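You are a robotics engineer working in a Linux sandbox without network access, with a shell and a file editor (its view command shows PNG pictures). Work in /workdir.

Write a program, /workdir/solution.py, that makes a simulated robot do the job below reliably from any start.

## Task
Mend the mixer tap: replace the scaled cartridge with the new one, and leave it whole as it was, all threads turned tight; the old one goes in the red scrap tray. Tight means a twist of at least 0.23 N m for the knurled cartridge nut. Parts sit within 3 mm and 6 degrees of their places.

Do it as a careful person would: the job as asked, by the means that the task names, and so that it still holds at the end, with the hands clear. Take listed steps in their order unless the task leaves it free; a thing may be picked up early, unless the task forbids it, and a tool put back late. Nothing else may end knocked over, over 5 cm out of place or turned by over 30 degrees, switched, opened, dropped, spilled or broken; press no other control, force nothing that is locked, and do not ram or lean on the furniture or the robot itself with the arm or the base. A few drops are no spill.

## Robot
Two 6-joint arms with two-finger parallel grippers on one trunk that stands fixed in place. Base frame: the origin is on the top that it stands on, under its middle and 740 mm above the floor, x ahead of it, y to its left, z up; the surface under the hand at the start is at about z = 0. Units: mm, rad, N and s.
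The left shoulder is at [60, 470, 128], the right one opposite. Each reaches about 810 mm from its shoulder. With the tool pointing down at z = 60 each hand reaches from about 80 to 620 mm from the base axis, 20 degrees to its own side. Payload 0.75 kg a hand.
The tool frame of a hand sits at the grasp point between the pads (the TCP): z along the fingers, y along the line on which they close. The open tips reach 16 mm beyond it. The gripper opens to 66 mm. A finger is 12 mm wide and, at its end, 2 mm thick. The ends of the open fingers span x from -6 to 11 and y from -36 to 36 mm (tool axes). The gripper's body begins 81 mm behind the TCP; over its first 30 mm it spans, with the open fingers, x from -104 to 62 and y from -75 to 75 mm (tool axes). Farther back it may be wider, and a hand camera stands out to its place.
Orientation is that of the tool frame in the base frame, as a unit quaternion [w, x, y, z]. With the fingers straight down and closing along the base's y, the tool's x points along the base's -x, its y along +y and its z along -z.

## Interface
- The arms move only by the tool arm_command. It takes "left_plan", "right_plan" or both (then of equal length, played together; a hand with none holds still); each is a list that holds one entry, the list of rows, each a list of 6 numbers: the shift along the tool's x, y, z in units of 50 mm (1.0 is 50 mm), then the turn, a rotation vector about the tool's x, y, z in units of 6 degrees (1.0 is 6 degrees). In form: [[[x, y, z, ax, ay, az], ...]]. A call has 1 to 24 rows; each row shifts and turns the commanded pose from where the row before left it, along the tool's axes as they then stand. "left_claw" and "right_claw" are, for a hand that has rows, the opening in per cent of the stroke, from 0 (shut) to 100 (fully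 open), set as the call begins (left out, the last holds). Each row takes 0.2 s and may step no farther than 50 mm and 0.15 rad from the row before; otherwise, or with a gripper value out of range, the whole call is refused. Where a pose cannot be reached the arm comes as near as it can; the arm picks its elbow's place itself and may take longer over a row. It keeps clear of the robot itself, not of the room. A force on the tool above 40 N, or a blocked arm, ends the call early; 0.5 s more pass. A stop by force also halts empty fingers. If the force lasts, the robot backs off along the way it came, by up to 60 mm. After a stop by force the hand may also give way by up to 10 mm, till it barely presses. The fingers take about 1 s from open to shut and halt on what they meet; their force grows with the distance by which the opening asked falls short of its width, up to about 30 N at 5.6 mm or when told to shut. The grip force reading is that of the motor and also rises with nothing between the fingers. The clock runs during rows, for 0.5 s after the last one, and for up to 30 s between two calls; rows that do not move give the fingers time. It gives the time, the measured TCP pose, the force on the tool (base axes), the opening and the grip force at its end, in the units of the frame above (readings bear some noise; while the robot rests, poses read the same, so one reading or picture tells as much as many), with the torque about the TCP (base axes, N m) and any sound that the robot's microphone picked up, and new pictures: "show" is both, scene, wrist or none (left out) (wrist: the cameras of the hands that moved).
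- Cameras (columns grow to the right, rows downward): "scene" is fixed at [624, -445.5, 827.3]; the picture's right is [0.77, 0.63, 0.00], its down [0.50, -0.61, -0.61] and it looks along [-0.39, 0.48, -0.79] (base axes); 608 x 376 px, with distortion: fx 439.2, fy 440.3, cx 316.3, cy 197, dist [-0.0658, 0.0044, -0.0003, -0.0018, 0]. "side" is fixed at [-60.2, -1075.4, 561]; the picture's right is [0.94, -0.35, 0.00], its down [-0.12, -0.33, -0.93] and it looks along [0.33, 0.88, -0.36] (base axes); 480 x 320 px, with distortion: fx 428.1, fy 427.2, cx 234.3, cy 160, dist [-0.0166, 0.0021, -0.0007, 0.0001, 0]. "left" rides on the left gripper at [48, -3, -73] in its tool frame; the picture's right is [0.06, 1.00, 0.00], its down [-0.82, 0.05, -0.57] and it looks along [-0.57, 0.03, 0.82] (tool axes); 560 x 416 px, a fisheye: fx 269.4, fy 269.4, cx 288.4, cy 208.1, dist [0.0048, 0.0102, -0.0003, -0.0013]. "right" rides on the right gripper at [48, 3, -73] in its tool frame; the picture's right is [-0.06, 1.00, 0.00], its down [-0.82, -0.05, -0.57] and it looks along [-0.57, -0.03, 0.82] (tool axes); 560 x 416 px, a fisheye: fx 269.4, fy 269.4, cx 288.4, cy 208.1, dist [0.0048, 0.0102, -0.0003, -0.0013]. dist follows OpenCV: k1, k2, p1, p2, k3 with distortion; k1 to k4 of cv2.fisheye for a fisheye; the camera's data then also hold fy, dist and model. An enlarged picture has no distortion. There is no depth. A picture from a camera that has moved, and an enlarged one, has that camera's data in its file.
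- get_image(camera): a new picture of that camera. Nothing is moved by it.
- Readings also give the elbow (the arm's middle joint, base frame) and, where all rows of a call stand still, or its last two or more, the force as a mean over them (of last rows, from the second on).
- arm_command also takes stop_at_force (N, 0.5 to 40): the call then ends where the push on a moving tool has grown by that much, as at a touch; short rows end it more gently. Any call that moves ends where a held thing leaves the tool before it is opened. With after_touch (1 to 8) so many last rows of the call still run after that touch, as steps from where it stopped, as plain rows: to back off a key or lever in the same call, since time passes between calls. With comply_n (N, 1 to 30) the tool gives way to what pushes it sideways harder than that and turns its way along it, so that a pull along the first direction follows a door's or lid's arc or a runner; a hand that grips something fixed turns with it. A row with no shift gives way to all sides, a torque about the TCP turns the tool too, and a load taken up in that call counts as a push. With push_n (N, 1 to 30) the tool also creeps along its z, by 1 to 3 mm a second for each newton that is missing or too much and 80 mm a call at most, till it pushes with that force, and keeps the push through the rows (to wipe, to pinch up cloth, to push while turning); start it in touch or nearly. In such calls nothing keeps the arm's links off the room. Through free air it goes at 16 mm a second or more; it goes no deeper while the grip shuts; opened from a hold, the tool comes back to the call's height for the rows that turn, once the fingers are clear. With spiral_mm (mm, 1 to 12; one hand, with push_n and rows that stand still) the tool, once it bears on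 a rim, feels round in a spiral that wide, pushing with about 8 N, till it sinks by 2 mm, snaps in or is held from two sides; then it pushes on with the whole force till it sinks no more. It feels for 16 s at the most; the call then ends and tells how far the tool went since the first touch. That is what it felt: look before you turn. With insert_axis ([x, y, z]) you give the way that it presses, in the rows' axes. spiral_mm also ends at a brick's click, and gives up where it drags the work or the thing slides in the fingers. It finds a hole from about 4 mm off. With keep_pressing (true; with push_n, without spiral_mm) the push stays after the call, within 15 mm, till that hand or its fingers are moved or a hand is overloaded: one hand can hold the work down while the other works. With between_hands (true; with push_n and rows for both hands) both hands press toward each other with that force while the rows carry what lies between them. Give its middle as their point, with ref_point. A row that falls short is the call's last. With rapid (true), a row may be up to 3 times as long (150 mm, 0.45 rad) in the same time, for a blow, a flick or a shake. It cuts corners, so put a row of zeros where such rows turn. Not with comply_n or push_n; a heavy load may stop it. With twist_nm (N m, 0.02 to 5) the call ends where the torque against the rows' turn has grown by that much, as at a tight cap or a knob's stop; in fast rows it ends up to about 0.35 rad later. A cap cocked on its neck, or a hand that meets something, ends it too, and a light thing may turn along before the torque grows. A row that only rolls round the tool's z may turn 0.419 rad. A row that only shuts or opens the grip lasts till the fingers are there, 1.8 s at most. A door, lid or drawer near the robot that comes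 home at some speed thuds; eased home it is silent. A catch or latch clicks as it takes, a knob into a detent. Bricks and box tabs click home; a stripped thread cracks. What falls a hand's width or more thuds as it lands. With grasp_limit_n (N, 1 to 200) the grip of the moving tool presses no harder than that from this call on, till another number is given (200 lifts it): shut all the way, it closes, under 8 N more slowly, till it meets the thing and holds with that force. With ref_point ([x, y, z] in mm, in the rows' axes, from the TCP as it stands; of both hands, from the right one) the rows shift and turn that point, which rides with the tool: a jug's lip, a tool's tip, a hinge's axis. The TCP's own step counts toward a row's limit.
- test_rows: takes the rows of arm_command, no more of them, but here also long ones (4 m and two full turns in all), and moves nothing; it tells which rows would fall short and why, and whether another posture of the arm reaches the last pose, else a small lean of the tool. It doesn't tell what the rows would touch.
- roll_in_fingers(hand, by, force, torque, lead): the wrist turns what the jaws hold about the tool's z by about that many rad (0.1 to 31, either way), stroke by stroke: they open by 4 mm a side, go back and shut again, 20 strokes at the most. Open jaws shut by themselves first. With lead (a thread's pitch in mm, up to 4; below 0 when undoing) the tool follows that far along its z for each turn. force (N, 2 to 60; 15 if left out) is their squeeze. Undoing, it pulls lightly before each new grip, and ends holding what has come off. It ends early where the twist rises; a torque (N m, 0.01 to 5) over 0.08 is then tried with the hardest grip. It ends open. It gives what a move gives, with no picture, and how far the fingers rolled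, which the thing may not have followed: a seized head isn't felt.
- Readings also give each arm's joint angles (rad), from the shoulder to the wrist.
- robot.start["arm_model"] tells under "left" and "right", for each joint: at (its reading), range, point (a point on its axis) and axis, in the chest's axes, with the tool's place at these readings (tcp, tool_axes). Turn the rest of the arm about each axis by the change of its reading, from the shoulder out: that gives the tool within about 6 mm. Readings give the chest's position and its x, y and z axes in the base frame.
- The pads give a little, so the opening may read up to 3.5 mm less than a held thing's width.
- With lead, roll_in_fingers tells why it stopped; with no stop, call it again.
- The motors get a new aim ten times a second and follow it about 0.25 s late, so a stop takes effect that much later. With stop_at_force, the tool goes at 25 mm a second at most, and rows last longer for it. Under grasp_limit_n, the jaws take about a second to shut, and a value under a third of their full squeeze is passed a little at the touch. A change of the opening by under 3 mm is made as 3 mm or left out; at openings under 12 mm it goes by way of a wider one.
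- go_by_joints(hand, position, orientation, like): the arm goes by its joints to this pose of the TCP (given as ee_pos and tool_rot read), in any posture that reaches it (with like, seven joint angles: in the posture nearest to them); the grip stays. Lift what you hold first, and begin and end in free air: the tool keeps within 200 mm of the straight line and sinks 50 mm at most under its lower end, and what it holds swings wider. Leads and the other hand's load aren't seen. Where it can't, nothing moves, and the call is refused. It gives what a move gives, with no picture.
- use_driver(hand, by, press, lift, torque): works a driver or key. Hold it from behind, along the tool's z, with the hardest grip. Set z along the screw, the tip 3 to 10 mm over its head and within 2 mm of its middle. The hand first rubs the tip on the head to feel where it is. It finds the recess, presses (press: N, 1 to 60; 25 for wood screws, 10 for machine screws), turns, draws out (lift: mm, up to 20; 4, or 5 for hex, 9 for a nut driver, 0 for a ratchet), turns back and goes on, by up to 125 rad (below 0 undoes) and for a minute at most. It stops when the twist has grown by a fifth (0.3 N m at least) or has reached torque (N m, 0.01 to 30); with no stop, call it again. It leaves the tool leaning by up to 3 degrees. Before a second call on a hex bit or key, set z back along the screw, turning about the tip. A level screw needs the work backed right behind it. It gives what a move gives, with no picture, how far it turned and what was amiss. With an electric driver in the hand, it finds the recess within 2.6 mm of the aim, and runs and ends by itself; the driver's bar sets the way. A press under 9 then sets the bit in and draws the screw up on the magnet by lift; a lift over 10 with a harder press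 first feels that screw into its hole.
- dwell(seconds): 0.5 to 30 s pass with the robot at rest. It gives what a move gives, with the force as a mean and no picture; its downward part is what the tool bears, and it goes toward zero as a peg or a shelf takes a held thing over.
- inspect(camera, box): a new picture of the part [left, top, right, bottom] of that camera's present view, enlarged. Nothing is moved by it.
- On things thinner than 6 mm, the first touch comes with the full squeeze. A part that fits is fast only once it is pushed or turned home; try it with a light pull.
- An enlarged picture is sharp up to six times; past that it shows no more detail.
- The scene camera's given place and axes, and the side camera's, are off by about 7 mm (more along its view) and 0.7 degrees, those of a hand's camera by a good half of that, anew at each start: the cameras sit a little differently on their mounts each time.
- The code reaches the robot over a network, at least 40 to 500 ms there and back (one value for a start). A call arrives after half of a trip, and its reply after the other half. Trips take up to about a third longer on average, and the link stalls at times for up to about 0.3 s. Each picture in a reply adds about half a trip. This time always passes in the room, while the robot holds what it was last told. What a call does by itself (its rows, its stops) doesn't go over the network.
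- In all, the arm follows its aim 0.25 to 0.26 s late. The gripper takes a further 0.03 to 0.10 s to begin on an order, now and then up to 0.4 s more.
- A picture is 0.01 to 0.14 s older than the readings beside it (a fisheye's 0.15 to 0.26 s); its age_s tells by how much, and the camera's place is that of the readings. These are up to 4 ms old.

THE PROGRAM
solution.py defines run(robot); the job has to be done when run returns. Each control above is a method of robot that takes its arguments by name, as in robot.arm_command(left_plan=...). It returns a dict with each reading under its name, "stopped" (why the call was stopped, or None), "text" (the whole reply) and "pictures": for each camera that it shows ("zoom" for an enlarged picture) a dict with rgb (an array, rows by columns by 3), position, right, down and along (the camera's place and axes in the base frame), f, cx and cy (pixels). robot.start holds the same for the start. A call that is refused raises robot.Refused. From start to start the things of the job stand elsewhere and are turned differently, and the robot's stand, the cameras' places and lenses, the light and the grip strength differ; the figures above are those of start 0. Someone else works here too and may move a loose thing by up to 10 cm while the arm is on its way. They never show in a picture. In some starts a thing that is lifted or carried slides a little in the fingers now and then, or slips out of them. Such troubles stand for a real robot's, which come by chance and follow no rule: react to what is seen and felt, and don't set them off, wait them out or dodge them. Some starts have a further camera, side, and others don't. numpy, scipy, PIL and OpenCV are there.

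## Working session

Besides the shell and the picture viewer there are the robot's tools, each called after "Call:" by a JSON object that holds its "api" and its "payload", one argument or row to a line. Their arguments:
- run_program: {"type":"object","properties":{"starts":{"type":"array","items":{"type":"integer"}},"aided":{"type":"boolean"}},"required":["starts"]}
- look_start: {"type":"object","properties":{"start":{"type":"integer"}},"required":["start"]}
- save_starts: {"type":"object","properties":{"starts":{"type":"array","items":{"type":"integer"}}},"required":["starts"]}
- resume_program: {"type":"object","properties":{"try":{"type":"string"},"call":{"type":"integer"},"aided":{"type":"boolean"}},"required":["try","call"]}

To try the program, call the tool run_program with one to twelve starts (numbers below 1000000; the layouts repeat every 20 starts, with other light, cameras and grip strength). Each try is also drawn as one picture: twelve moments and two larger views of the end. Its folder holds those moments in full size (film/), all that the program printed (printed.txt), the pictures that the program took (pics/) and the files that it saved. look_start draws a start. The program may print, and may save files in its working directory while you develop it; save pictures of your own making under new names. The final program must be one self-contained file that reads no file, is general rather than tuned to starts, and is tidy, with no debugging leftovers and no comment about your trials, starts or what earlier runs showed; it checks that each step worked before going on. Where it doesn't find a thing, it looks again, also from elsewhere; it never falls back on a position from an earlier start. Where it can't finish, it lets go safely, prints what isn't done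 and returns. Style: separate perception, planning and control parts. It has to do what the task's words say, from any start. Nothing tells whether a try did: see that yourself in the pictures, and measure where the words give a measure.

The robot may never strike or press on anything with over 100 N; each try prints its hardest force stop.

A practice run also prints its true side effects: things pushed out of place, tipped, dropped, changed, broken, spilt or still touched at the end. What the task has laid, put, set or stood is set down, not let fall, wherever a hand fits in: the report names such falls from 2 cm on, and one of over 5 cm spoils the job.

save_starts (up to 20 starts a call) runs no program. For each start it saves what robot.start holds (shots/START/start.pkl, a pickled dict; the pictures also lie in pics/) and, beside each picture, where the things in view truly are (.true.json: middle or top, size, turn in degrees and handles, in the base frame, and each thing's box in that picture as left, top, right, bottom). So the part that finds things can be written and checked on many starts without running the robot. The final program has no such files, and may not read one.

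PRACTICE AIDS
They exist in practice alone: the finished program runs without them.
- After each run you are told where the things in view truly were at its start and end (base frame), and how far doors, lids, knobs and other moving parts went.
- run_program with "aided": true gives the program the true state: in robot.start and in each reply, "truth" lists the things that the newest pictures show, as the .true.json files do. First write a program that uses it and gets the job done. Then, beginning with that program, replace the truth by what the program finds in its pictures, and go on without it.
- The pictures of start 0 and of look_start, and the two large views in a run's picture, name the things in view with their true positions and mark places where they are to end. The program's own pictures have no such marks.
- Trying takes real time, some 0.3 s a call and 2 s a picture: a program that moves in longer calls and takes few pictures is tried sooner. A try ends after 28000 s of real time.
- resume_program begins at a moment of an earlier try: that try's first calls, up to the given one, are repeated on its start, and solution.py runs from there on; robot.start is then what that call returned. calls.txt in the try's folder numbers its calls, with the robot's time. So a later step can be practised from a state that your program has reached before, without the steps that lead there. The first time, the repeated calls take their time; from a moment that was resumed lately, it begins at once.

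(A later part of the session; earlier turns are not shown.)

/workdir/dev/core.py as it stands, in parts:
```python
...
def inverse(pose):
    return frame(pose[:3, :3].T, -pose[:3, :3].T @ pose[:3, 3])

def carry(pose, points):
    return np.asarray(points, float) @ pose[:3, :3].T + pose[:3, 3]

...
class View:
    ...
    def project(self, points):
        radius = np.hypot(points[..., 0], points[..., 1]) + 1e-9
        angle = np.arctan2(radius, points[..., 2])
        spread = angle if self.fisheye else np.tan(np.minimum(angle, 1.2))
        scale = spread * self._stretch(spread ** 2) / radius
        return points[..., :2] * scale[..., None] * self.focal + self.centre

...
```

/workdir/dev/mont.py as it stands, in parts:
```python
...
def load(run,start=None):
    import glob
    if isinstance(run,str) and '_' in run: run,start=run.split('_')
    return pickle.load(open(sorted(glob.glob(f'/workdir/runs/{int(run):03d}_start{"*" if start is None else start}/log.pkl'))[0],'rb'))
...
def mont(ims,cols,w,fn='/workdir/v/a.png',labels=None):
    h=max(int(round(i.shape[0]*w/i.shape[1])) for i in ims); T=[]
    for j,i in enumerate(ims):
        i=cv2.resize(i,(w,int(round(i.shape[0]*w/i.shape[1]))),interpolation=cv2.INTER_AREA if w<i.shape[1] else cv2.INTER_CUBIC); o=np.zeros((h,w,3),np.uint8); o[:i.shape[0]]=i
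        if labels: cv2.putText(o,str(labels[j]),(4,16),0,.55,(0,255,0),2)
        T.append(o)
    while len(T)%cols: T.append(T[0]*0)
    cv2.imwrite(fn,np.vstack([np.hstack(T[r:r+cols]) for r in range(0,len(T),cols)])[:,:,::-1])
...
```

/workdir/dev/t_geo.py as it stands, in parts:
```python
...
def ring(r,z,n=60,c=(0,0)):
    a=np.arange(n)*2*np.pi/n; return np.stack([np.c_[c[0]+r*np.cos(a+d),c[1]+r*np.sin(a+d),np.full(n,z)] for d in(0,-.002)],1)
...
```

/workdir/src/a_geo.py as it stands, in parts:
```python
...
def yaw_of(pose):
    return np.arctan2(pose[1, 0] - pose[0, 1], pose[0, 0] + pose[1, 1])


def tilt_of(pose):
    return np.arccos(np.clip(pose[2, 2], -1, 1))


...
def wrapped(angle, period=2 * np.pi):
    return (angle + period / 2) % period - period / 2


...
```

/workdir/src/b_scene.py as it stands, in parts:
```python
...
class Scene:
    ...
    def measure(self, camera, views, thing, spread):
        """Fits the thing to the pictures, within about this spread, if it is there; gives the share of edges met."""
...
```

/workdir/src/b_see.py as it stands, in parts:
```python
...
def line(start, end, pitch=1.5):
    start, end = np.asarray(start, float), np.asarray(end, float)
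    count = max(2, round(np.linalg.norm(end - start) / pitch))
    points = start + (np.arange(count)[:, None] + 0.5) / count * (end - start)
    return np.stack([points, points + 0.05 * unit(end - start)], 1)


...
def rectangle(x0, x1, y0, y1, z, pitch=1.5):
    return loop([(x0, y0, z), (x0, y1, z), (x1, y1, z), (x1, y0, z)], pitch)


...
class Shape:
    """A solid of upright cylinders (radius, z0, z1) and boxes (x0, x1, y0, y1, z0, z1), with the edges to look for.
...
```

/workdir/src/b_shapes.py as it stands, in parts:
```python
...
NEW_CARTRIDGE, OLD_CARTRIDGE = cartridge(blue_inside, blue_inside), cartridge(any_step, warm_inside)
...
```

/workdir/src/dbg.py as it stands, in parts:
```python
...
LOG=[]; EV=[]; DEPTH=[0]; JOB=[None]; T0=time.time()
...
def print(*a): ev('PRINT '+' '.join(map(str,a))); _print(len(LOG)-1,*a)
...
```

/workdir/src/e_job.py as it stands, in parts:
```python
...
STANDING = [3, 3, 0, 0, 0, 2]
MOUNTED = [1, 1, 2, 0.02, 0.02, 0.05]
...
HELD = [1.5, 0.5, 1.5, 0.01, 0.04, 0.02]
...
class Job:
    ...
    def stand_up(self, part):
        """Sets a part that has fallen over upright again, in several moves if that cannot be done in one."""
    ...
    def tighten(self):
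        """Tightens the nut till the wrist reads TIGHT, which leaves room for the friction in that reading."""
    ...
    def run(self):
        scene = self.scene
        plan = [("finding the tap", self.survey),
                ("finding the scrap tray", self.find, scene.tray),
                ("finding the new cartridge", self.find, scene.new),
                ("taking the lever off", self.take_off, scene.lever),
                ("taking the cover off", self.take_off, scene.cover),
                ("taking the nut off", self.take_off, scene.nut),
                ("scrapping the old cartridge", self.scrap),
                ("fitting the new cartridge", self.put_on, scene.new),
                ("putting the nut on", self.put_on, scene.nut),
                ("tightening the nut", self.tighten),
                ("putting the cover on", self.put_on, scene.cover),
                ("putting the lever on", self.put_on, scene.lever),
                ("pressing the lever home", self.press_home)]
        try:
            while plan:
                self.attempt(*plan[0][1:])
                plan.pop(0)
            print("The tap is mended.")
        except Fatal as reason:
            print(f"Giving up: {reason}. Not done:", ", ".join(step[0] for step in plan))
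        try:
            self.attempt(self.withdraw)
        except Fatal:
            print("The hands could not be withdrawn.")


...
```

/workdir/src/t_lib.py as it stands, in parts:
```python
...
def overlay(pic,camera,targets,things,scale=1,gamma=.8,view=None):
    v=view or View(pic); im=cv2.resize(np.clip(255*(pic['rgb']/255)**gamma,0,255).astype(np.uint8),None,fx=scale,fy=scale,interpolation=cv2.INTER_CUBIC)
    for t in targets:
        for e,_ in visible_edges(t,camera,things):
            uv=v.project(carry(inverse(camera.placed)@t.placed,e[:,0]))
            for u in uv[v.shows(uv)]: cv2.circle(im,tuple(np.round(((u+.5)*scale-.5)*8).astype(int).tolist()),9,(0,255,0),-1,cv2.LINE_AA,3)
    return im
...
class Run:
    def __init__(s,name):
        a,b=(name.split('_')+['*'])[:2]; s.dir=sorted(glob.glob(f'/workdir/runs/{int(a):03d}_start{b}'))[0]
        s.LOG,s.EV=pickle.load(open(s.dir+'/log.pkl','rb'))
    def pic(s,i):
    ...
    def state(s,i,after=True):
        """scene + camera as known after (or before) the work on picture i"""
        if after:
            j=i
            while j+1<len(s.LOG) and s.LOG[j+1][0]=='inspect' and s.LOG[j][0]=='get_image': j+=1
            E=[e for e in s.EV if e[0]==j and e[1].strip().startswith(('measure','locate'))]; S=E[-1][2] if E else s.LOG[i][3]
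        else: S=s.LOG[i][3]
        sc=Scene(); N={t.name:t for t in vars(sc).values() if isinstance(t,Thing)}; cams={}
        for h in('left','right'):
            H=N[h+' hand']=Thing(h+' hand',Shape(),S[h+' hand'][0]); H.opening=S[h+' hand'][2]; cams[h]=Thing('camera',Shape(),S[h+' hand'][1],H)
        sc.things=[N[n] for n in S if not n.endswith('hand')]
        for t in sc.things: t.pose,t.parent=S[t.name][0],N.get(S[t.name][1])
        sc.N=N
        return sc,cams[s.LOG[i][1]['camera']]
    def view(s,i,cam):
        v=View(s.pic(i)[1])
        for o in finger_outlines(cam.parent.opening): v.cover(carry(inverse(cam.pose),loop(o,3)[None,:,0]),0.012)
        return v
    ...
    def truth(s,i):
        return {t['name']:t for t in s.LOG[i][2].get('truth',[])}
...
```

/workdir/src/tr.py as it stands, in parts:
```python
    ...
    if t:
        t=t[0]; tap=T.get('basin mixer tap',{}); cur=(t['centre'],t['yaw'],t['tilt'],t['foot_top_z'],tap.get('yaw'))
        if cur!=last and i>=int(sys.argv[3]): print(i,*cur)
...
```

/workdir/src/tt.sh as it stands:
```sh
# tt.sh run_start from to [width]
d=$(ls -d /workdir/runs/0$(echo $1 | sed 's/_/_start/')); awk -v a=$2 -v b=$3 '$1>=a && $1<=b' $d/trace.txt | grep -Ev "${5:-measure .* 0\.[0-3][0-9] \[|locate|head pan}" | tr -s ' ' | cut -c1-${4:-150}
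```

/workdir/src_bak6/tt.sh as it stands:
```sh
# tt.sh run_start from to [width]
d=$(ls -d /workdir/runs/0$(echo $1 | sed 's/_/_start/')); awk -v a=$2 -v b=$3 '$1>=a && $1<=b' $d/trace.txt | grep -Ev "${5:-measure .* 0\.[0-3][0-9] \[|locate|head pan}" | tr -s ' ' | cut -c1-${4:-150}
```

```bash
cd /workdir/src; cat > t28.py <<'E'
from t_lib import *
import os
for n in sys.argv[1:]:
  for d in sorted(glob.glob(f'/workdir/runs/0{n}*')):
    if not os.path.exists(d+'/log.pkl'): continue
    name=d.split('/')[-1].replace('start',''); R=Run(name); out=[]
    t0=[e[0] for e in R.EV if e[1].strip()=='tighten()']
    if not t0: continue
    t1=[e[0] for e in R.EV if e[1].strip()=='stand_up(cover)']+[10000]
    for i in [i for i,l in enumerate(R.LOG) if l[0]=='inspect' and t0[-1]<i<=t1[0]]:
        sc,cam=R.state(i); views=[R.view(i,cam)]
        if sc.nut.parent is not sc.tap: continue
        p=sc.new; sh=sc.measure(cam,views,p,np.array([0.3,0.3,0.3,0,0,0.3])); y=57.3*wrapped(yaw_of(p.pose),np.pi/2); T=R.truth(i-1) or R.truth(i)
        if 'basin mixer tap' in T: tap=T['basin mixer tap']['yaw'] if 'yaw' in T['basin mixer tap'] else T['basin mixer tap']['turn']
        tr=''
        if 'new cartridge' in T: v=T['new cartridge']; tr='(%.0f)'%((v.get('yaw',v.get('turn'))-tap+45)%90-45)
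        out.append('%.1f%s/%.2f'%(y,tr,sh))
    print(name,' '.join(out),flush=True)
E
python3 t28.py 53 52
```

```text
053_115 -1.8(-2)/0.63 -2.6(-2)/0.67 -4.2(-2)/0.96 -1.1(-2)/0.78 0.5(-2)/0.74 -4.1(-2)/0.80 -5.4(-2)/0.74 -2.8(-2)/0.73 -2.6(-2)/0.78 -1.6(4)/0.68 8.4(4)/0.80
053_121 2.0(1)/0.92 1.1(1)/0.94 0.8(1)/0.83 -0.4(0)/0.93 2.1(0)/0.91 -0.3(0)/0.80 0.1(0)/0.77 -1.0(0)/0.72 -1.2(0)/0.78 -4.3(-1)/0.72 3.9(-1)/0.80
053_122 -3.6(-1)/0.98 -2.5(-1)/0.93 -2.2(-1)/0.96 1.6(-1)/0.78 -1.6(-1)/0.91 3.6(-1)/0.74 3.8(-1)/0.66 3.0(-1)/0.59 3.3(-1)/0.60 -1.2(-1)/0.81 -4.7(-1)/0.85
053_128 -15.3(-15)/0.65 0.4(-15)/0.49 0.4(-15)/0.48 -6.4(-15)/0.60 -6.0(-15)/0.60 -12.8(-15)/0.52 -13.4(-15)/0.57 -11.9(-15)/0.83 -11.5(-15)/0.65 -14.2(-15)/0.72 -16.7(-15)/0.79
052_120 -0.7/0.74 5.4/0.74 1.7/0.69 3.9/0.66 3.4/0.66 0.4/0.73 -4.4/0.71
052_121 2.5/0.91 0.2/0.86 -1.1/0.86 0.1/0.70 0.1/0.75 -4.5/0.71 -4.2/0.70
052_122 -2.3/0.91
052_123 3.2/0.91 -1.8/0.83 -0.0/0.85 0.4/0.73 0.5/0.79 -5.2/0.66 2.9/0.82
052_124 -2.0/0.95 -3.2/0.64 3.4/0.57 -0.2/0.50 3.5/0.72 0.1/0.74 -2.1/0.70
052_125 3.5/0.78 -0.2/0.84 -1.4/0.76 0.7/0.79 -1.3/0.74 -4.5/0.69 3.7/0.77
052_126 2.4/0.95 -1.4/0.69 1.2/0.82 0.4/0.76 0.4/0.74 -4.3/0.68 -4.5/0.75
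052_127 2.3/0.92 0.3/0.82 0.1/0.85 0.5/0.80 0.5/0.76 -4.5/0.69 3.1/0.92
052_128 3.1/0.77 0.4/0.89 1.3/0.83 1.3/0.75 1.7/0.73 0.4/0.72 7.6/0.76
052_129 2.7/0.89 -0.1/0.74 -3.1/0.68 1.3/0.71 2.5/0.71 -2.9/0.81 -5.2/0.77
052_130 -1.1/0.84 3.7/0.91 3.8/0.62 8.2/0.55 3.2/0.78 -0.3/0.82 -2.5/0.88
052_131 0.6/0.69 -1.3/0.64 1.5/0.51 1.6/0.72 -0.6/0.62 3.3/0.76 -1.1/0.81
```

```bash
cd /workdir/src; cat b_see.py
```

```text
# ----------------------------------------------------------------------------------------------------------------------
# Perception: pictures, shapes, and fitting the shapes' edges to the pictures
# ----------------------------------------------------------------------------------------------------------------------

class View:
    """One picture with its lens. Points are given in the camera's frame."""

    def __init__(self, picture):
        self.rgb = cv2.GaussianBlur(np.asarray(picture["rgb"], np.float32), (0, 0), 0.8)
        axes = np.array([picture["right"], picture["down"], picture["along"]]).T
        self.pose = frame(Rotation.from_matrix(axes).as_matrix(), picture["position"])
        self.focal = np.array([picture["f"], picture.get("fy", picture["f"])])
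        self.centre = np.array([picture["cx"], picture["cy"]])
        self.fisheye = picture.get("model") == "fisheye"
        self.dist = np.asarray(picture.get("dist", np.zeros(5)), float)
        self.size = np.array(self.rgb.shape[1::-1])
        self.usable = np.zeros(self.rgb.shape[:2], np.float32)
        self.usable[3:-3, 3:-3] = 1
        if self.fisheye:
            rows, columns = np.indices(self.usable.shape)
            self.usable[np.hypot(columns - self.centre[0], rows - self.centre[1]) > 1.07 * self.focal[0]] = 0

    def project(self, points):
        radius = np.hypot(points[..., 0], points[..., 1]) + 1e-9
        angle = np.arctan2(radius, points[..., 2])
        spread = np.minimum(angle, 1.8) if self.fisheye else np.tan(np.minimum(angle, 1.2))
        k, square = self.dist, spread ** 2
        higher = square ** 3 * (k[2] + k[3] * square) if self.fisheye else 0
        scale = spread * (1 + square * (k[0] + k[1] * square) + higher) / radius
        return points[..., :2] * scale[..., None] * self.focal + self.centre

    def sample(self, pixels, image=None):
        image = self.rgb if image is None else image
        flat = pixels.reshape(-1, 2).astype(np.float32)
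        flat = np.pad(flat, ((0, 1024 - len(flat) % 1024), (0, 0))).reshape(-1, 1024, 2)
        values = cv2.remap(image, flat, None, cv2.INTER_LINEAR).reshape(-1, *image.shape[2:])
        return values[:pixels.size // 2].reshape(*pixels.shape[:-1], *image.shape[2:])

    def shows(self, pixels):
        return self.sample(pixels, self.usable) > 0.99

    def cover(self, outlines, margin):
        """Leaves what lies within the outlines, or within this angle of them, out of all measurements."""
        corners = list(np.round(self.project(outlines)).astype(np.int32))
        cv2.fillPoly(self.usable, corners, 0)
        cv2.polylines(self.usable, corners, True, 0, int(2 * margin * self.focal[0]) + 1)


# How strongly the colours on an edge's inner and outer side speak for it.

def any_step(inner, outer):
    return np.linalg.norm(outer - inner, axis=-1) / 1.7


def dark_inside(inner, outer):
    return (outer - inner).mean(-1)


def more_of(tint):
    return lambda inner, outer: (inner - outer) @ np.float32(tint)


warm_inside, blue_inside = more_of([1, 0, -1]), more_of([-1, 0, 1])
red_inside, gold_inside = more_of([1, -1.5, 0.5]), more_of([0.3, 0.8, -1.2])


def wood_outside(inner, outer):
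    return np.minimum((outer - inner)[..., 1], 3 * warm_inside(outer, inner) + 10)


# An edge is an array of points, each paired with one a little farther on. It runs clockwise round its inner side.

def line(start, end, pitch=1.5):
    start, end = np.asarray(start, float), np.asarray(end, float)
    count = max(2, round(np.linalg.norm(end - start) / pitch))
    points = start + (np.arange(count)[:, None] + 0.5) / count * (end - start)
    return np.stack([points, points + 0.05 * unit(end - start)], 1)


def loop(corners, pitch=1.5):
    return np.concatenate([line(a, b, pitch) for a, b in zip(corners, np.roll(corners, -1, 0))])


def rectangle(x0, x1, y0, y1, z, pitch=1.5):
    return loop([(x0, y0, z), (x0, y1, z), (x1, y1, z), (x1, y0, z)], pitch)


def ring(radius, z, pitch=1.5, x=0.0, y=0.0):
    angles = np.linspace(0, 2 * np.pi, round(2 * np.pi * radius / pitch), endpoint=False)[:, None] - [0, 0.002]
    return np.stack([x + radius * np.cos(angles), y + radius * np.sin(angles), np.full_like(angles, z)], -1)


def flanks(radius, z0, z1, eye):
    """The two lines along which a cylinder's wall turns away from the eye."""
    bearing, spread = np.arctan2(eye[1], eye[0]), np.arccos(min(1, radius / np.hypot(eye[0], eye[1])))
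    right, left = ([radius * np.cos(a), radius * np.sin(a)] for a in (bearing + spread, bearing - spread))
    return np.concatenate([line(right + [z1], right + [z0]), line(left + [z0], left + [z1])])


class Shape:
    """A solid of upright cylinders (radius, z0, z1) and boxes (x0, x1, y0, y1, z0, z1), with the edges to look for.

    Marks count only in a view from above, the underside's edges only in one from the side or from below. The tint
    tells the solid from the board.
    """

    def __init__(self, cylinders=(), boxes=(), edges=(), marks=(), underside=(), walls=(), tint=any_step):
        self.cylinders, self.boxes, self.walls, self.tint = cylinders, boxes, walls, tint
        self.edges, self.marks, self.underside = list(edges), list(marks), [(edge, any_step) for edge in underside]
        solids = np.reshape([*boxes, *((-r, r, -r, r, z0, z1) for r, z0, z1 in cylinders)] or np.zeros(6), (-1, 3, 2))
        self.middle = (solids.min((0, 2)) + solids.max((0, 2))) / 2

    def edges_from(self, eye):
        elevation = np.arctan2(eye[2] - 20, np.hypot(eye[0], eye[1]))
        edges = self.edges + self.marks * bool(elevation > 0.3) + self.underside * bool(elevation < 0.38)
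        edges = [(edge if eye[2] > edge[0, 0, 2] else edge[:, ::-1], test) for edge, test in edges]
        return edges + [(flanks(radius, z0, z1, eye), test) for radius, z0, z1, test in self.walls]

    def hides(self, points, eye, margin):
        """Which points lie behind the solid, grown by the margin, as seen from the eye."""
        way = eye - points
        way[np.abs(way) < 1e-6] = 1e-6
        hidden = np.zeros(len(points), bool)
        for box in self.boxes:
            ends = (np.reshape(box, (3, 2)) + [-margin, margin] - points[..., None]) / way[..., None]
            hidden |= np.maximum(ends.min(2).max(1), 0) < np.minimum(ends.max(2).min(1), 1)
        square = (way[:, :2] ** 2).sum(1)
        nearest = -(way * points)[:, :2].sum(1) / square
        for radius, z0, z1 in self.cylinders:
            inside = (radius + margin) ** 2 - (points[:, :2] ** 2).sum(1)
            half = np.sqrt(np.maximum(nearest ** 2 + inside / square, 0))
            ends = np.sort((np.array([z0 - margin, z1 + margin]) - points[:, 2:]) / way[:, 2:])
            enters, leaves = np.maximum(nearest - half, ends[:, 0]), np.minimum(nearest + half, ends[:, 1])
            hidden |= enters.clip(0) < leaves.clip(None, 1)
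        return hidden

    def distance(self, points):
        """How far each point is from the solid."""
        flat = np.c_[np.hypot(points[:, 0], points[:, 1]), points[:, 2]]
        outside = [flat - flat.clip([0, z0], [radius, z1]) for radius, z0, z1 in self.cylinders]
        outside += [points - points.clip(box[::2], box[1::2]) for box in self.boxes]
        return np.sqrt(np.min([(way ** 2).sum(1) for way in outside], 0))


class Thing:
    """A shape at a pose in its parent's frame, or in the board's. It looks alike in sides positions about its axis."""

    def __init__(self, name, shape, pose=np.eye(4), parent=None, sides=1):
        self.name, self.shape, self.pose, self.parent, self.sides = name, shape, pose, parent, sides

    @property
    def placed(self):
        return self.pose if self.parent is None else self.parent.placed @ self.pose

    def attach(self, parent):
        """Hands the thing over to another parent, where it now is."""
        self.pose, self.parent = self.placed if parent is None else inverse(parent.placed) @ self.placed, parent


def visible_edges(thing, camera, things):
    """The thing's edges, in its own frame, without the stretches that are hidden from the camera."""
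    eye, placed = camera.placed[:3, 3], thing.placed
    edges = thing.shape.edges_from(carry(inverse(placed), eye))
    points = carry(placed, np.concatenate([edge[:, 0] for edge, _ in edges]))
    seen = np.ones(len(points), bool)
    for other in things:
        inward = inverse(other.placed)
        margin = -0.25 if other is thing or other is thing.parent else 0.0 if other.parent is thing else 1.0
        seen &= ~other.shape.hides(carry(inward, points), carry(inward, eye), margin)
    parts = np.split(seen, np.cumsum([len(edge) for edge, _ in edges])[:-1])
    return [(edge[part], test) for (edge, test), part in zip(edges, parts) if part.any()]


def across_and_along(pixels):
    along = unit(pixels[..., 1, :] - pixels[..., 0, :])
    return along[..., ::-1] * [1, -1], along


def search(camera, view, target, things, mover, changes, reach, most=70):
    """Makes that one of the changes to the mover's pose with which the target's edges stand out most; gives its score.

    The reach is the angle from an edge at which the colours on its two sides are compared.
    """
    start, edges, width = mover.pose, visible_edges(target, camera, things), max(1.5, reach * view.focal[0])
    relative = inverse(camera.placed) @ target.placed
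    mover.pose = nudged(start, changes)
    relatives = (inverse(camera.placed) @ target.placed).astype(np.float32)
    stride, scores = 1 + sum(len(edge) for edge, _ in edges) // most, np.zeros(len(changes))
    for edge, test in edges:
        across = width * across_and_along(view.project(carry(relative, edge[::stride])))[0]
        points = np.float32(edge[::stride, 0]) @ relatives[:, :3, :3].swapaxes(1, 2) + relatives[:, None, :3, 3]
        pixels = view.project(points)
        strength = test(view.sample(pixels - across), view.sample(pixels + across))
        scores += stride * ((strength / (np.abs(strength) + 25) - 0.2) * view.shows(pixels)).sum(1)
    mover.pose = mover.pose[scores.argmax()]
    return scores.max()


def find_steps(view, pixels, reach, test):
    """The three clearest steps across each point of a projected edge: where they lie, and how far to trust them."""
    across, along = across_and_along(pixels)
    offsets = np.arange(-reach - 2, reach + 2.01, 0.5)
    track = pixels[:, :1] + offsets[:, None] * across[:, None]
    colours = sum(view.sample(track + side * along[:, None]) for side in (-1.5, 0, 1.5)) / 3
    strength = np.where(view.shows(track[:, 2:-2]), test(colours[:, :-4], colours[:, 4:]), np.inf)
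    low, middle, high = (part.clip(None, 1e4) for part in (strength[:, :-2], strength[:, 1:-1], strength[:, 2:]))
    peaks = np.where((middle > low) & (middle >= high) & (middle > 4) & (middle < 1e4), middle, 0)
    exact = offsets[3:-3] + 0.25 * (high - low) / np.maximum(2 * middle - low - high, 1e-6)
    best = np.argsort(-peaks, 1)[:, :3]
    peaks = np.take_along_axis(peaks, best, 1)
    places = (pixels[:, 0] * across).sum(1)[:, None] + np.take_along_axis(exact, best, 1)
    return across, places, peaks / (peaks + 12) * np.sqrt(peaks / (peaks[:, :1] + 1e-6))


def fit(camera, views, targets, things, spreads, reaches):
    """Adjusts the poses of the things in spreads, by about that much, till the targets' edges meet the pictures.

    The reaches are the angles over which steps are sought, round by round. Gives for each target the share
    of its visible edges that was found and the number of points in that share.
    """
    movers, first = list(spreads), [thing.pose for thing in spreads]
    spread = np.concatenate([spreads[thing] for thing in movers])
    basis = np.diag(spread)[spread > 0]
    state, found = np.zeros(len(basis)), {target: (0.0, 0) for target in targets}

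    def apply(values):
        for thing, pose, change in zip(movers, first, (values @ basis).reshape(-1, 6)):
            thing.pose = nudged(pose, change)

    for reach in reaches:
        groups = []
        for target in targets:
            edges, relative = visible_edges(target, camera, things), inverse(camera.placed) @ target.placed
            for view in views:
                marks = []
                for edge, test in edges:
                    pixels = view.project(carry(relative, edge))
                    shown = view.shows(pixels[:, 0])
                    if shown.any():
                        clearest = find_steps(view, pixels[shown], max(2.5, reach * view.focal[0]), test)
                        marks.append((edge[shown, 0], *clearest))
                if marks:
                    groups.append((target, view, *map(np.concatenate, zip(*marks))))
        if not groups:
            break

        def predicted(values):
            apply(values)
            inward = inverse(camera.placed)
            return np.concatenate([(view.project(carry(inward @ target.placed, points)) * across).sum(1)
                                   for target, view, points, across, _, _ in groups])

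        places, trust = (np.concatenate([group[i] for group in groups]) for i in (4, 5))
        focal = np.concatenate([np.full(len(group[2]), group[1].focal[0]) for group in groups])
        finest = np.maximum(0.5, 0.0012 * focal)
        base, origin, rows = predicted(state), state, np.arange(len(places))
        slope = np.stack([(predicted(state + 1e-3 * step) - base) * 1e3 for step in np.eye(len(state))], 1)
        for share in np.geomspace(1 / 2, 1 / 6, 6):
            width = np.maximum(share * reach * focal, finest)
            misses = (places - (base + slope @ (state - origin))[:, None]) / width[:, None]
            weights = trust / (1 + misses ** 2) ** 2
            choice, scaled = weights.argmax(1), slope / width[:, None]
            miss, weight = misses[rows, choice], 0.3 * weights[rows, choice]
            stiffness = scaled.T @ (scaled * weight[:, None]) + np.eye(len(state))
            state = state + np.linalg.solve(stiffness, scaled.T @ (weight * miss) - state)
        apply(state)
        met = (np.abs(miss * width) < 2 * finest) & (weight > 0)
        owner = np.concatenate([np.full(len(group[2]), targets.index(group[0])) for group in groups])
        found.update({targets[i]: (met[owner == i].mean(), met[owner == i].sum()) for i in set(owner)})
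    return found
```

```bash
cd /workdir/src; cat > t29.py <<'E'
from t_lib import *
ims=[];L=[]
for name,ks in (('53_128',(0,1,3,5,7,9)),('53_121',(0,3,9,10)),('53_122',(3,6))):
    R=Run(name); t0=[e[0] for e in R.EV if e[1].strip()=='tighten()']; t1=[e[0] for e in R.EV if e[1].strip()=='stand_up(cover)']
    I=[i for i,l in enumerate(R.LOG) if l[0]=='inspect' and t0[-1]<i<=t1[0] and R.state(i)[0].nut.parent is not None and R.state(i)[0].nut.parent.name=='tap']
    for k in ks:
        i=I[k]; sc,cam=R.state(i); v=R.view(i,cam); p=sc.new; sh=sc.measure(cam,[v],p,np.array([0.3,0.3,0.3,0,0,0.3]))
        pic=R.pic(i)[1]; im=overlay(pic,cam,[p],sc.things,2,view=v); u=(2*v.project(carry(inverse(cam.placed)@p.placed,np.array([0,0,50.])))).astype(int); h=int(2*v.focal[0]*13/np.linalg.norm(carry(inverse(cam.placed)@p.placed,np.array([0,0,50.]))))
        ims.append(im[max(0,u[1]-h):u[1]+h,max(0,u[0]-h):u[0]+h]); L.append('%s:%d %.0f'%(name,i,57.3*wrapped(yaw_of(p.pose),np.pi/2))); print(pic['rgb'].shape,h)
mont(ims,4,390,labels=L)
E
python3 t29.py
```

```text
(560, 560, 3) 83
(560, 560, 3) 86
(560, 560, 3) 87
(560, 560, 3) 131
(560, 560, 3) 170
(560, 560, 3) 172
(560, 560, 3) 83
(560, 560, 3) 84
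(560, 560, 3) 179
(560, 560, 3) 121
(560, 560, 3) 85
(560, 560, 3) 152
```

View /workdir/v/a.png

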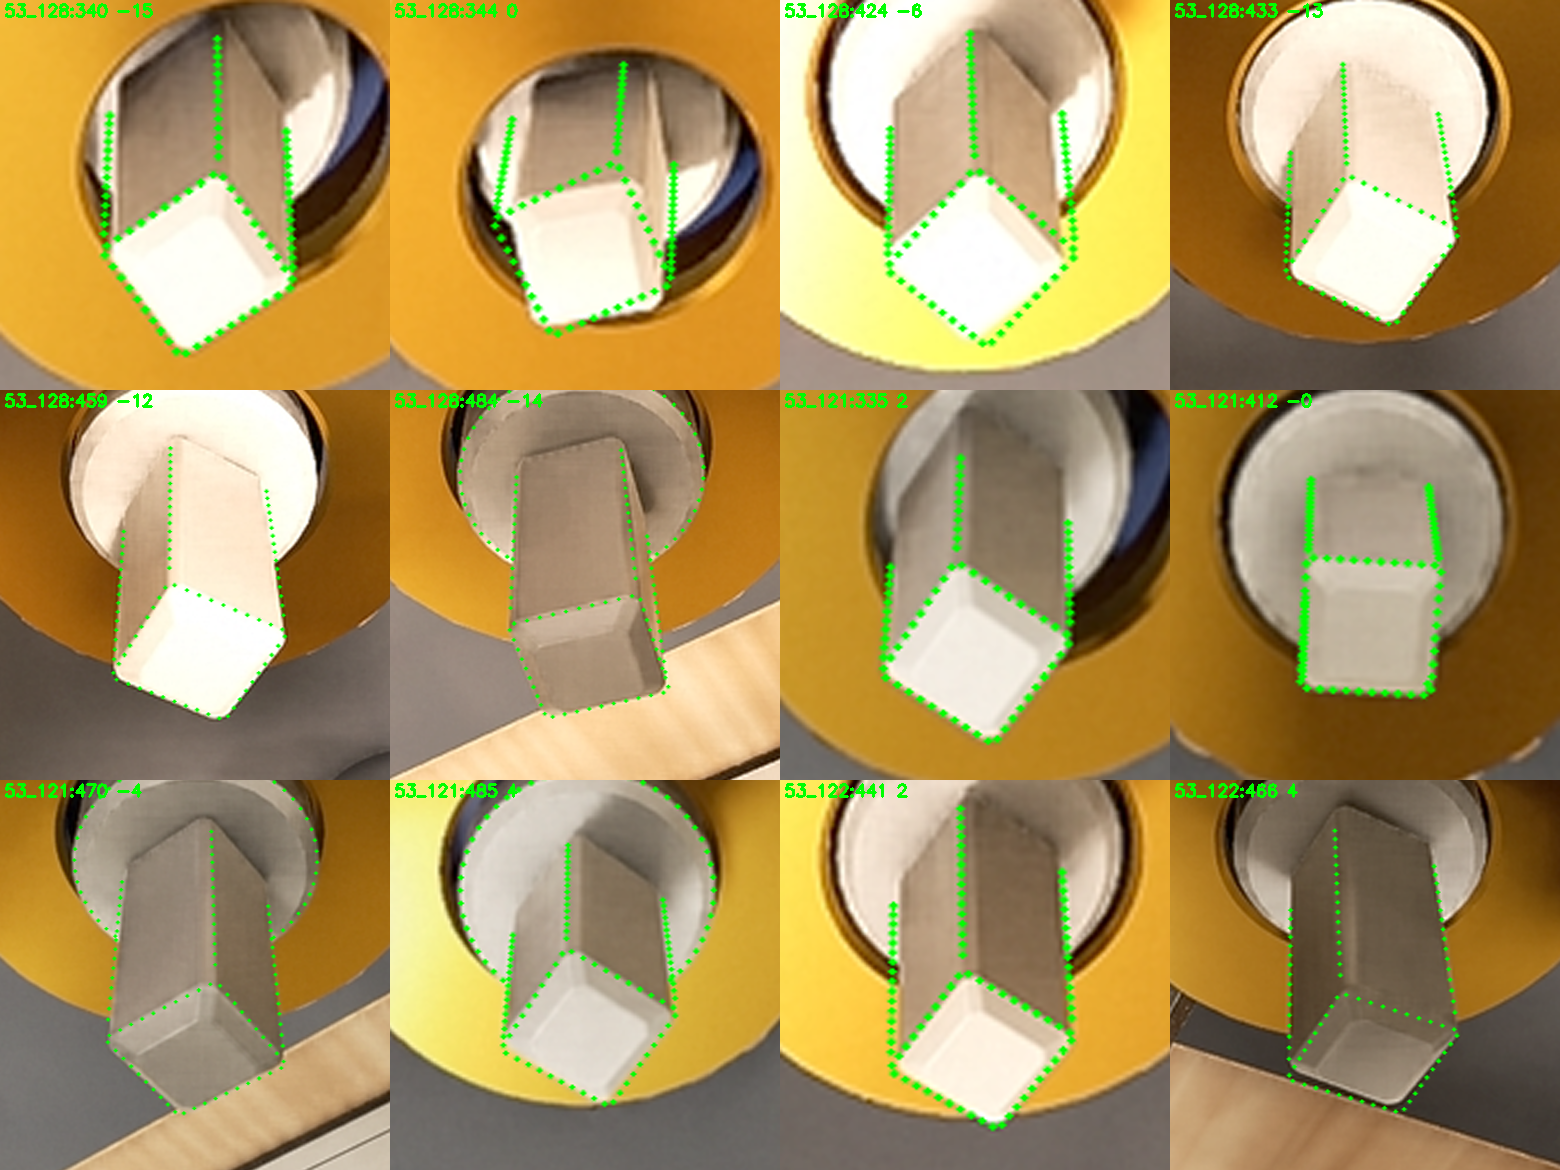

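```bash
cd /workdir/src; cat > t28.py <<'E'
from t_lib import *
import os
def stem(h=4,z=57.2,trim=0.8,vert=None,foot=False,rings=True,pitch=0.5):
    c=[(-1,-1),(-1,1),(1,1),(1,-1)]; E=[]
    def sq(z): return np.concatenate([line(np.r_[np.array(a)*h+(np.array(b)-a)/2*trim,z],np.r_[np.array(b)*h-(np.array(b)-a)/2*trim,z],pitch) for a,b in zip(c,c[1:]+c[:1])])
    E.append((sq(z),any_step))
    if foot: E.append((sq(37.1),any_step))
    if rings: E+=[(ring(12.5, 1, 1), blue_inside), (ring(12.5, 29.8, 1), any_step), (ring(9.3, 36.8, 1), any_step)]
    if vert: E.append((np.concatenate([line((x*vert,y*vert,40),(x*vert,y*vert,56),1) for x,y in c]),any_step))
    return Shape(cylinders=NEW_CARTRIDGE.cylinders,boxes=[(-3.9,3.9,-3.9,3.9,36,57.2)],edges=E)
V={'orig':NEW_CARTRIDGE,'top':stem(),'topfoot':stem(foot=True),'top3.9':stem(3.9),'topv':stem(vert=3.8,pitch=.3),'z57':stem(z=57.0)}
D=pickle.load(open('/tmp/stem.pkl','rb')) if os.path.exists('/tmp/stem.pkl') else None
res={k:[] for k in V}
for n in sys.argv[1:]:
  for d in sorted(glob.glob(f'/workdir/runs/0{n}*')):
    if not os.path.exists(d+'/log.pkl'): continue
    name=d.split('/')[-1].replace('start',''); R=Run(name); out={k:[] for k in V}
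    t0=[e[0] for e in R.EV if e[1].strip()=='tighten()']
    t1=[e[0] for e in R.EV if e[1].strip()=='stand_up(cover)']
    if not t0 or not t1: continue
    I=[i for i,l in enumerate(R.LOG) if l[0]=='inspect' and t0[-1]<i<=t1[0]+6][-4:]
    for i in I:
      for k in V:
        sc,cam=R.state(i); views=[R.view(i,cam)]
        p=sc.new; p.shape=V[k]; sh=sc.measure(cam,views,p,np.array([0.7,0.7,0.3,0,0,0.3])); y=57.3*wrapped(yaw_of(p.pose),np.pi/2)
        out[k].append(y if sh>.5 else np.nan)
    print(name,' | '.join(' '.join('%3.0f'%y for y in out[k]) for k in V),flush=True)
E
python3 t28.py 53 52
```

```text
053_115  -3  -2   8 nan |  -3   4   4 nan |   0   4   5 nan |  -3   3   5 nan |  -5  -0   8 nan |  -3   4   4 nan
053_121  -1  -4   4 nan |   0  -1  -1 nan |   1  -1  -0 nan |  -1  -1  -1 nan |  -1  -1  -0 nan |  -1  -1  -1 nan
053_122   3  -1  -4 nan |   0  -1  -1 nan |  -1  -1  -1 nan |  -2  -1  -1 nan |  -0   0  -1 nan |  -1  -1  -1 nan
053_128 -11 -15 -17 nan | -15 -17 -15 nan | -15 -17 -15 nan | -15 -10 -15 nan | -12 -15 -15 nan | -15 -16 -15 nan
052_120   3   1  -4 nan |   5   0   0 nan |  -0  -0   0 nan |  -0  -0  -0 nan |   3   3   0 nan |  -0   1   0 nan
052_121   0  -4  -4 nan |  -0  -0  -0 nan |  -1  -0  -0 nan |   0  -0   0 nan |  -0  -3   0 nan |  -0  -0  -0 nan
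052_123   1  -5   3 nan |   0   0   0 nan |   0   1  -6 nan |   0  -0  -3 nan |   0  -3   3 nan |   0   0   0 nan
052_124   3  -0  -3 nan |   1   0  -0 nan |  -1   0  -0 nan |   4  -0  -1 nan |   5   0  -1 nan |   1  -0  -0 nan
052_125  -1  -5   4 nan |  -0  -2  -0 nan |  -0  -2  -0 nan |  -0  -3  -0 nan |  -1  -4   3 nan |   0  -3  -0 nan
052_126   0  -4  -4 nan |   0  -0   0 nan |   1  -0   0 nan |   1  -0  -0 nan |  -0  -3   1 nan |  -0  -0   0 nan
052_127   0  -4   3 nan |   0   0   0 nan |   0   0   0 nan |  -0  -0   0 nan |   0  -4   1 nan |   0   0   0 nan
052_128   2   0   8 nan |  -1   2   2 nan |   4   2   2 nan |  -0   1   2 nan |   1   2   2 nan |  -0   2   2 nan
052_129   2  -3  -5 nan |  -1  -1  -1 nan |   3  -2  -1 nan |  -0  -1  -1 nan |   0  -1  -1 nan |  -1  -1  -1 nan
052_130   3  -0  -2 nan |   1   1   1 nan |   1   1   1 nan |   1   0   0 nan |   1   2   0 nan |   4   1   1 nan
052_131  -0   3  -1 nan |   1   2   1 nan |   1   2   1 nan |   1   1   1 nan |   1   1   2 nan |   1   1   1 nan
```

```bash
cd /workdir/src; sh tt.sh 53_115 543 562 140 "locate|head pan"; cat > t30.py <<'E'
from t_lib import *
import os
def cart(body,tint,pitch=0.5,trim=0.8):
    corners = [(x, y) for x in (-3.9, 3.9) for y in (-3.9, 3.9)]
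    top=rectangle(-4, 4, -4, 4, 57, pitch); top=top[np.abs(top[:,0,:2]).min(1)<4-trim]
    return Shape(cylinders=[(12.5, 1, 29.8), (9.3, 29, 36.8)], boxes=[(-4, 4, -4, 4, 36, 57)],
                 edges=[(ring(12.5, 1, 1), body), (ring(12.5, 29.8, 1), any_step), (ring(9.3, 36.8, 1), any_step),(top, any_step)],
                 underside=[line(corner + (40,), corner + (56,), 1) for corner in corners],
                 walls=[(12.5, 2, 29, body)], tint=tint)
V=[{'new':NEW_CARTRIDGE,'old':OLD_CARTRIDGE},{'new':cart(blue_inside, blue_inside),'old':cart(any_step, warm_inside)},{'new':cart(blue_inside, blue_inside,.5,0),'old':cart(any_step, warm_inside,.5,0)}]
import collections; res=collections.defaultdict(list)
for n in sys.argv[1:]:
  for d in sorted(glob.glob(f'/workdir/runs/0{n}*')):
    name=d.split('/')[-1].replace('start',''); R=Run(name)
    I=collections.Counter((e[0],e[1].split()[1]) for e in R.EV if e[1].strip().startswith(('measure new','measure old')))
    for (i,k),c in I.items():
        if c>1 or R.LOG[i][0]!='inspect': continue
        o=[]
        for v in V:
            sc,cam=R.state(i); s0,_=R.state(i,False); p=getattr(sc,k)
            if p not in sc.things or getattr(s0,k) not in s0.things: break
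            p.shape=v[k]; p.pose=getattr(s0,k).pose
            views=[R.view(j,cam) for j in ([i-1,i] if R.LOG[i-1][0]=='get_image' else [i])]
            kind='hand' if p.parent is not None and 'hand' in p.parent.name else 'tap' if p.parent is sc.tap else 'free'
            sh=sc.measure(cam,views,p,np.array({'hand':HELD[:5]+[0],'tap':MOUNTED,'free':STANDING}[kind])); o.append((sh,p.placed,57.3*wrapped(yaw_of(p.placed)-yaw_of(sc.tap.pose),np.pi/2),57.3*tilt_of(p.placed)))
        else: res[k,kind].append([[x[0],np.linalg.norm((x[1]-o[0][1])[:2,3]),abs((x[1]-o[0][1])[2,3]),x[2],x[3]] for x in o])
for k,a in res.items():
    a=np.array(a); print(k,len(a))
    for j in range(len(V)): print('   share min %.2f p10 %.2f med %.2f | dxy mean %.2f max %.2f dz max %.2f | yaw rms %.1f max %.1f tilt mean %.2f'%(a[:,j,0].min(),np.percentile(a[:,j,0],10),np.median(a[:,j,0]),a[:,j,1].mean(),a[:,j,1].max(),a[:,j,2].max(),np.sqrt((a[:,j,3]**2).mean()),np.abs(a[:,j,3]).max(),a[:,j,4].mean()))
E
python3 t30.py 53 52
```

```text
545 creep [ 5.4 -6.6 134. ] True: 1.9/-2/1.3 1.1/-1/1.1 0.8/-1/0.7 0.8/2/0.7 1.0/2/0.7
546 set_fingers(0) -> 39.4 at [ 5.5 -7.5 135.8]
547 bear(-2) [ 5.5 -7.5 135.8] F2
548 roll(-1.53,0.12) q6 1.180 Tz 0.03 at [ 4.7 -6.6 135.4]
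551 !! stopped in row 8 (left hand): the torque grew by the amount asked; the commanded pose is now the measured one
551 roll(-3.87,0.03) q6 -0.448 Tz 0.01 at [ 5.4 -5.8 134.7]
551 grip_nut(left hand,0.3,3)
552 set_fingers(54) -> 53.8 at [ 5.7 -6.1 134.1]
553 roll(0.746,0.4) q6 0.295 Tz 0.01 at [ 5.4 -4.8 134. ]
556 measure nut 0.79 [ 7.3 -7. 108.4] y-3 t0.0 d[ 0.4 -0.1 0.4 0. 0. 0. ]
558 creep [ 9.4 -9.2 132.9] True: 4.1/2/0.9 1.2/2/0.6 0.4/-0/0.6
559 set_fingers(0) -> 40.0 at [ 9.3 -9.6 132.6]
560 roll(-0.025,0.025) q6 0.296 Tz 0.20 at [ 9.3 -9.5 132.6]
561 roll(-0.025,0.025) q6 0.280 Tz 0.32 at [ 9.3 -9.6 132.6]
562 roll(-0.025,0.025) q6 0.263 Tz 0.41 at [ 9.2 -9.6 132.5]
('old', 'tap') 36
   share min 0.60 p10 0.70 med 0.80 | dxy mean 0.00 max 0.00 dz max 0.00 | yaw rms 2.4 max 7.0 tilt mean 0.80
   share min 0.68 p10 0.75 med 0.82 | dxy mean 0.36 max 2.68 dz max 2.43 | yaw rms 2.9 max 7.4 tilt mean 0.66
   share min 0.59 p10 0.74 med 0.84 | dxy mean 0.27 max 2.70 dz max 2.46 | yaw rms 2.1 max 7.2 tilt mean 0.68
('old', 'hand') 16
   share min 0.73 p10 0.80 med 0.85 | dxy mean 0.00 max 0.00 dz max 0.00 | yaw rms 29.4 max 30.5 tilt mean 0.80
   share min 0.65 p10 0.76 med 0.84 | dxy mean 0.14 max 0.54 dz max 0.78 | yaw rms 29.4 max 30.5 tilt mean 0.70
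   share min 0.65 p10 0.76 med 0.84 | dxy mean 0.14 max 0.54 dz max 0.78 | yaw rms 29.4 max 30.5 tilt mean 0.70
('old', 'free') 16
   share min 0.83 p10 0.84 med 0.86 | dxy mean 0.00 max 0.00 dz max 0.00 | yaw rms 27.9 max 33.0 tilt mean 0.37
   share min 0.86 p10 0.87 med 0.93 | dxy mean 0.07 max 0.14 dz max 0.00 | yaw rms 29.5 max 33.2 tilt mean 0.37
   share min 0.86 p10 0.89 med 0.94 | dxy mean 0.11 max 0.29 dz max 0.00 | yaw rms 29.9 max 33.5 tilt mean 0.37
('new', 'free') 32
   share min 0.78 p10 0.84 med 0.89 | dxy mean 0.00 max 0.00 dz max 0.00 | yaw rms 26.8 max 43.3 tilt mean 0.00
   share min 0.84 p10 0.87 med 0.94 | dxy mean 0.06 max 0.18 dz max 0.00 | yaw rms 27.9 max 44.2 tilt mean 0.00
   share min 0.83 p10 0.88 med 0.94 | dxy mean 0.06 max 0.23 dz max 0.00 | yaw rms 27.8 max 44.4 tilt mean 0.00
('new', 'hand') 32
   share min 0.62 p10 0.71 med 0.82 | dxy mean 0.00 max 0.00 dz max 0.00 | yaw rms 0.3 max 0.8 tilt mean 1.25
   share min 0.64 p10 0.76 med 0.83 | dxy mean 0.09 max 0.21 dz max 0.53 | yaw rms 0.3 max 0.8 tilt mean 1.25
   share min 0.65 p10 0.76 med 0.83 | dxy mean 0.09 max 0.21 dz max 0.53 | yaw rms 0.3 max 0.8 tilt mean 1.25
('new', 'tap') 16
   share min 0.74 p10 0.79 med 0.86 | dxy mean 0.00 max 0.00 dz max 0.00 | yaw rms 1.5 max 5.5 tilt mean 0.53
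   share min 0.79 p10 0.81 med 0.89 | dxy mean 0.22 max 0.67 dz max 1.11 | yaw rms 1.0 max 1.9 tilt mean 0.39
   share min 0.78 p10 0.81 med 0.89 | dxy mean 0.20 max 0.67 dz max 0.33 | yaw rms 1.1 max 2.5 tilt mean 0.38
```

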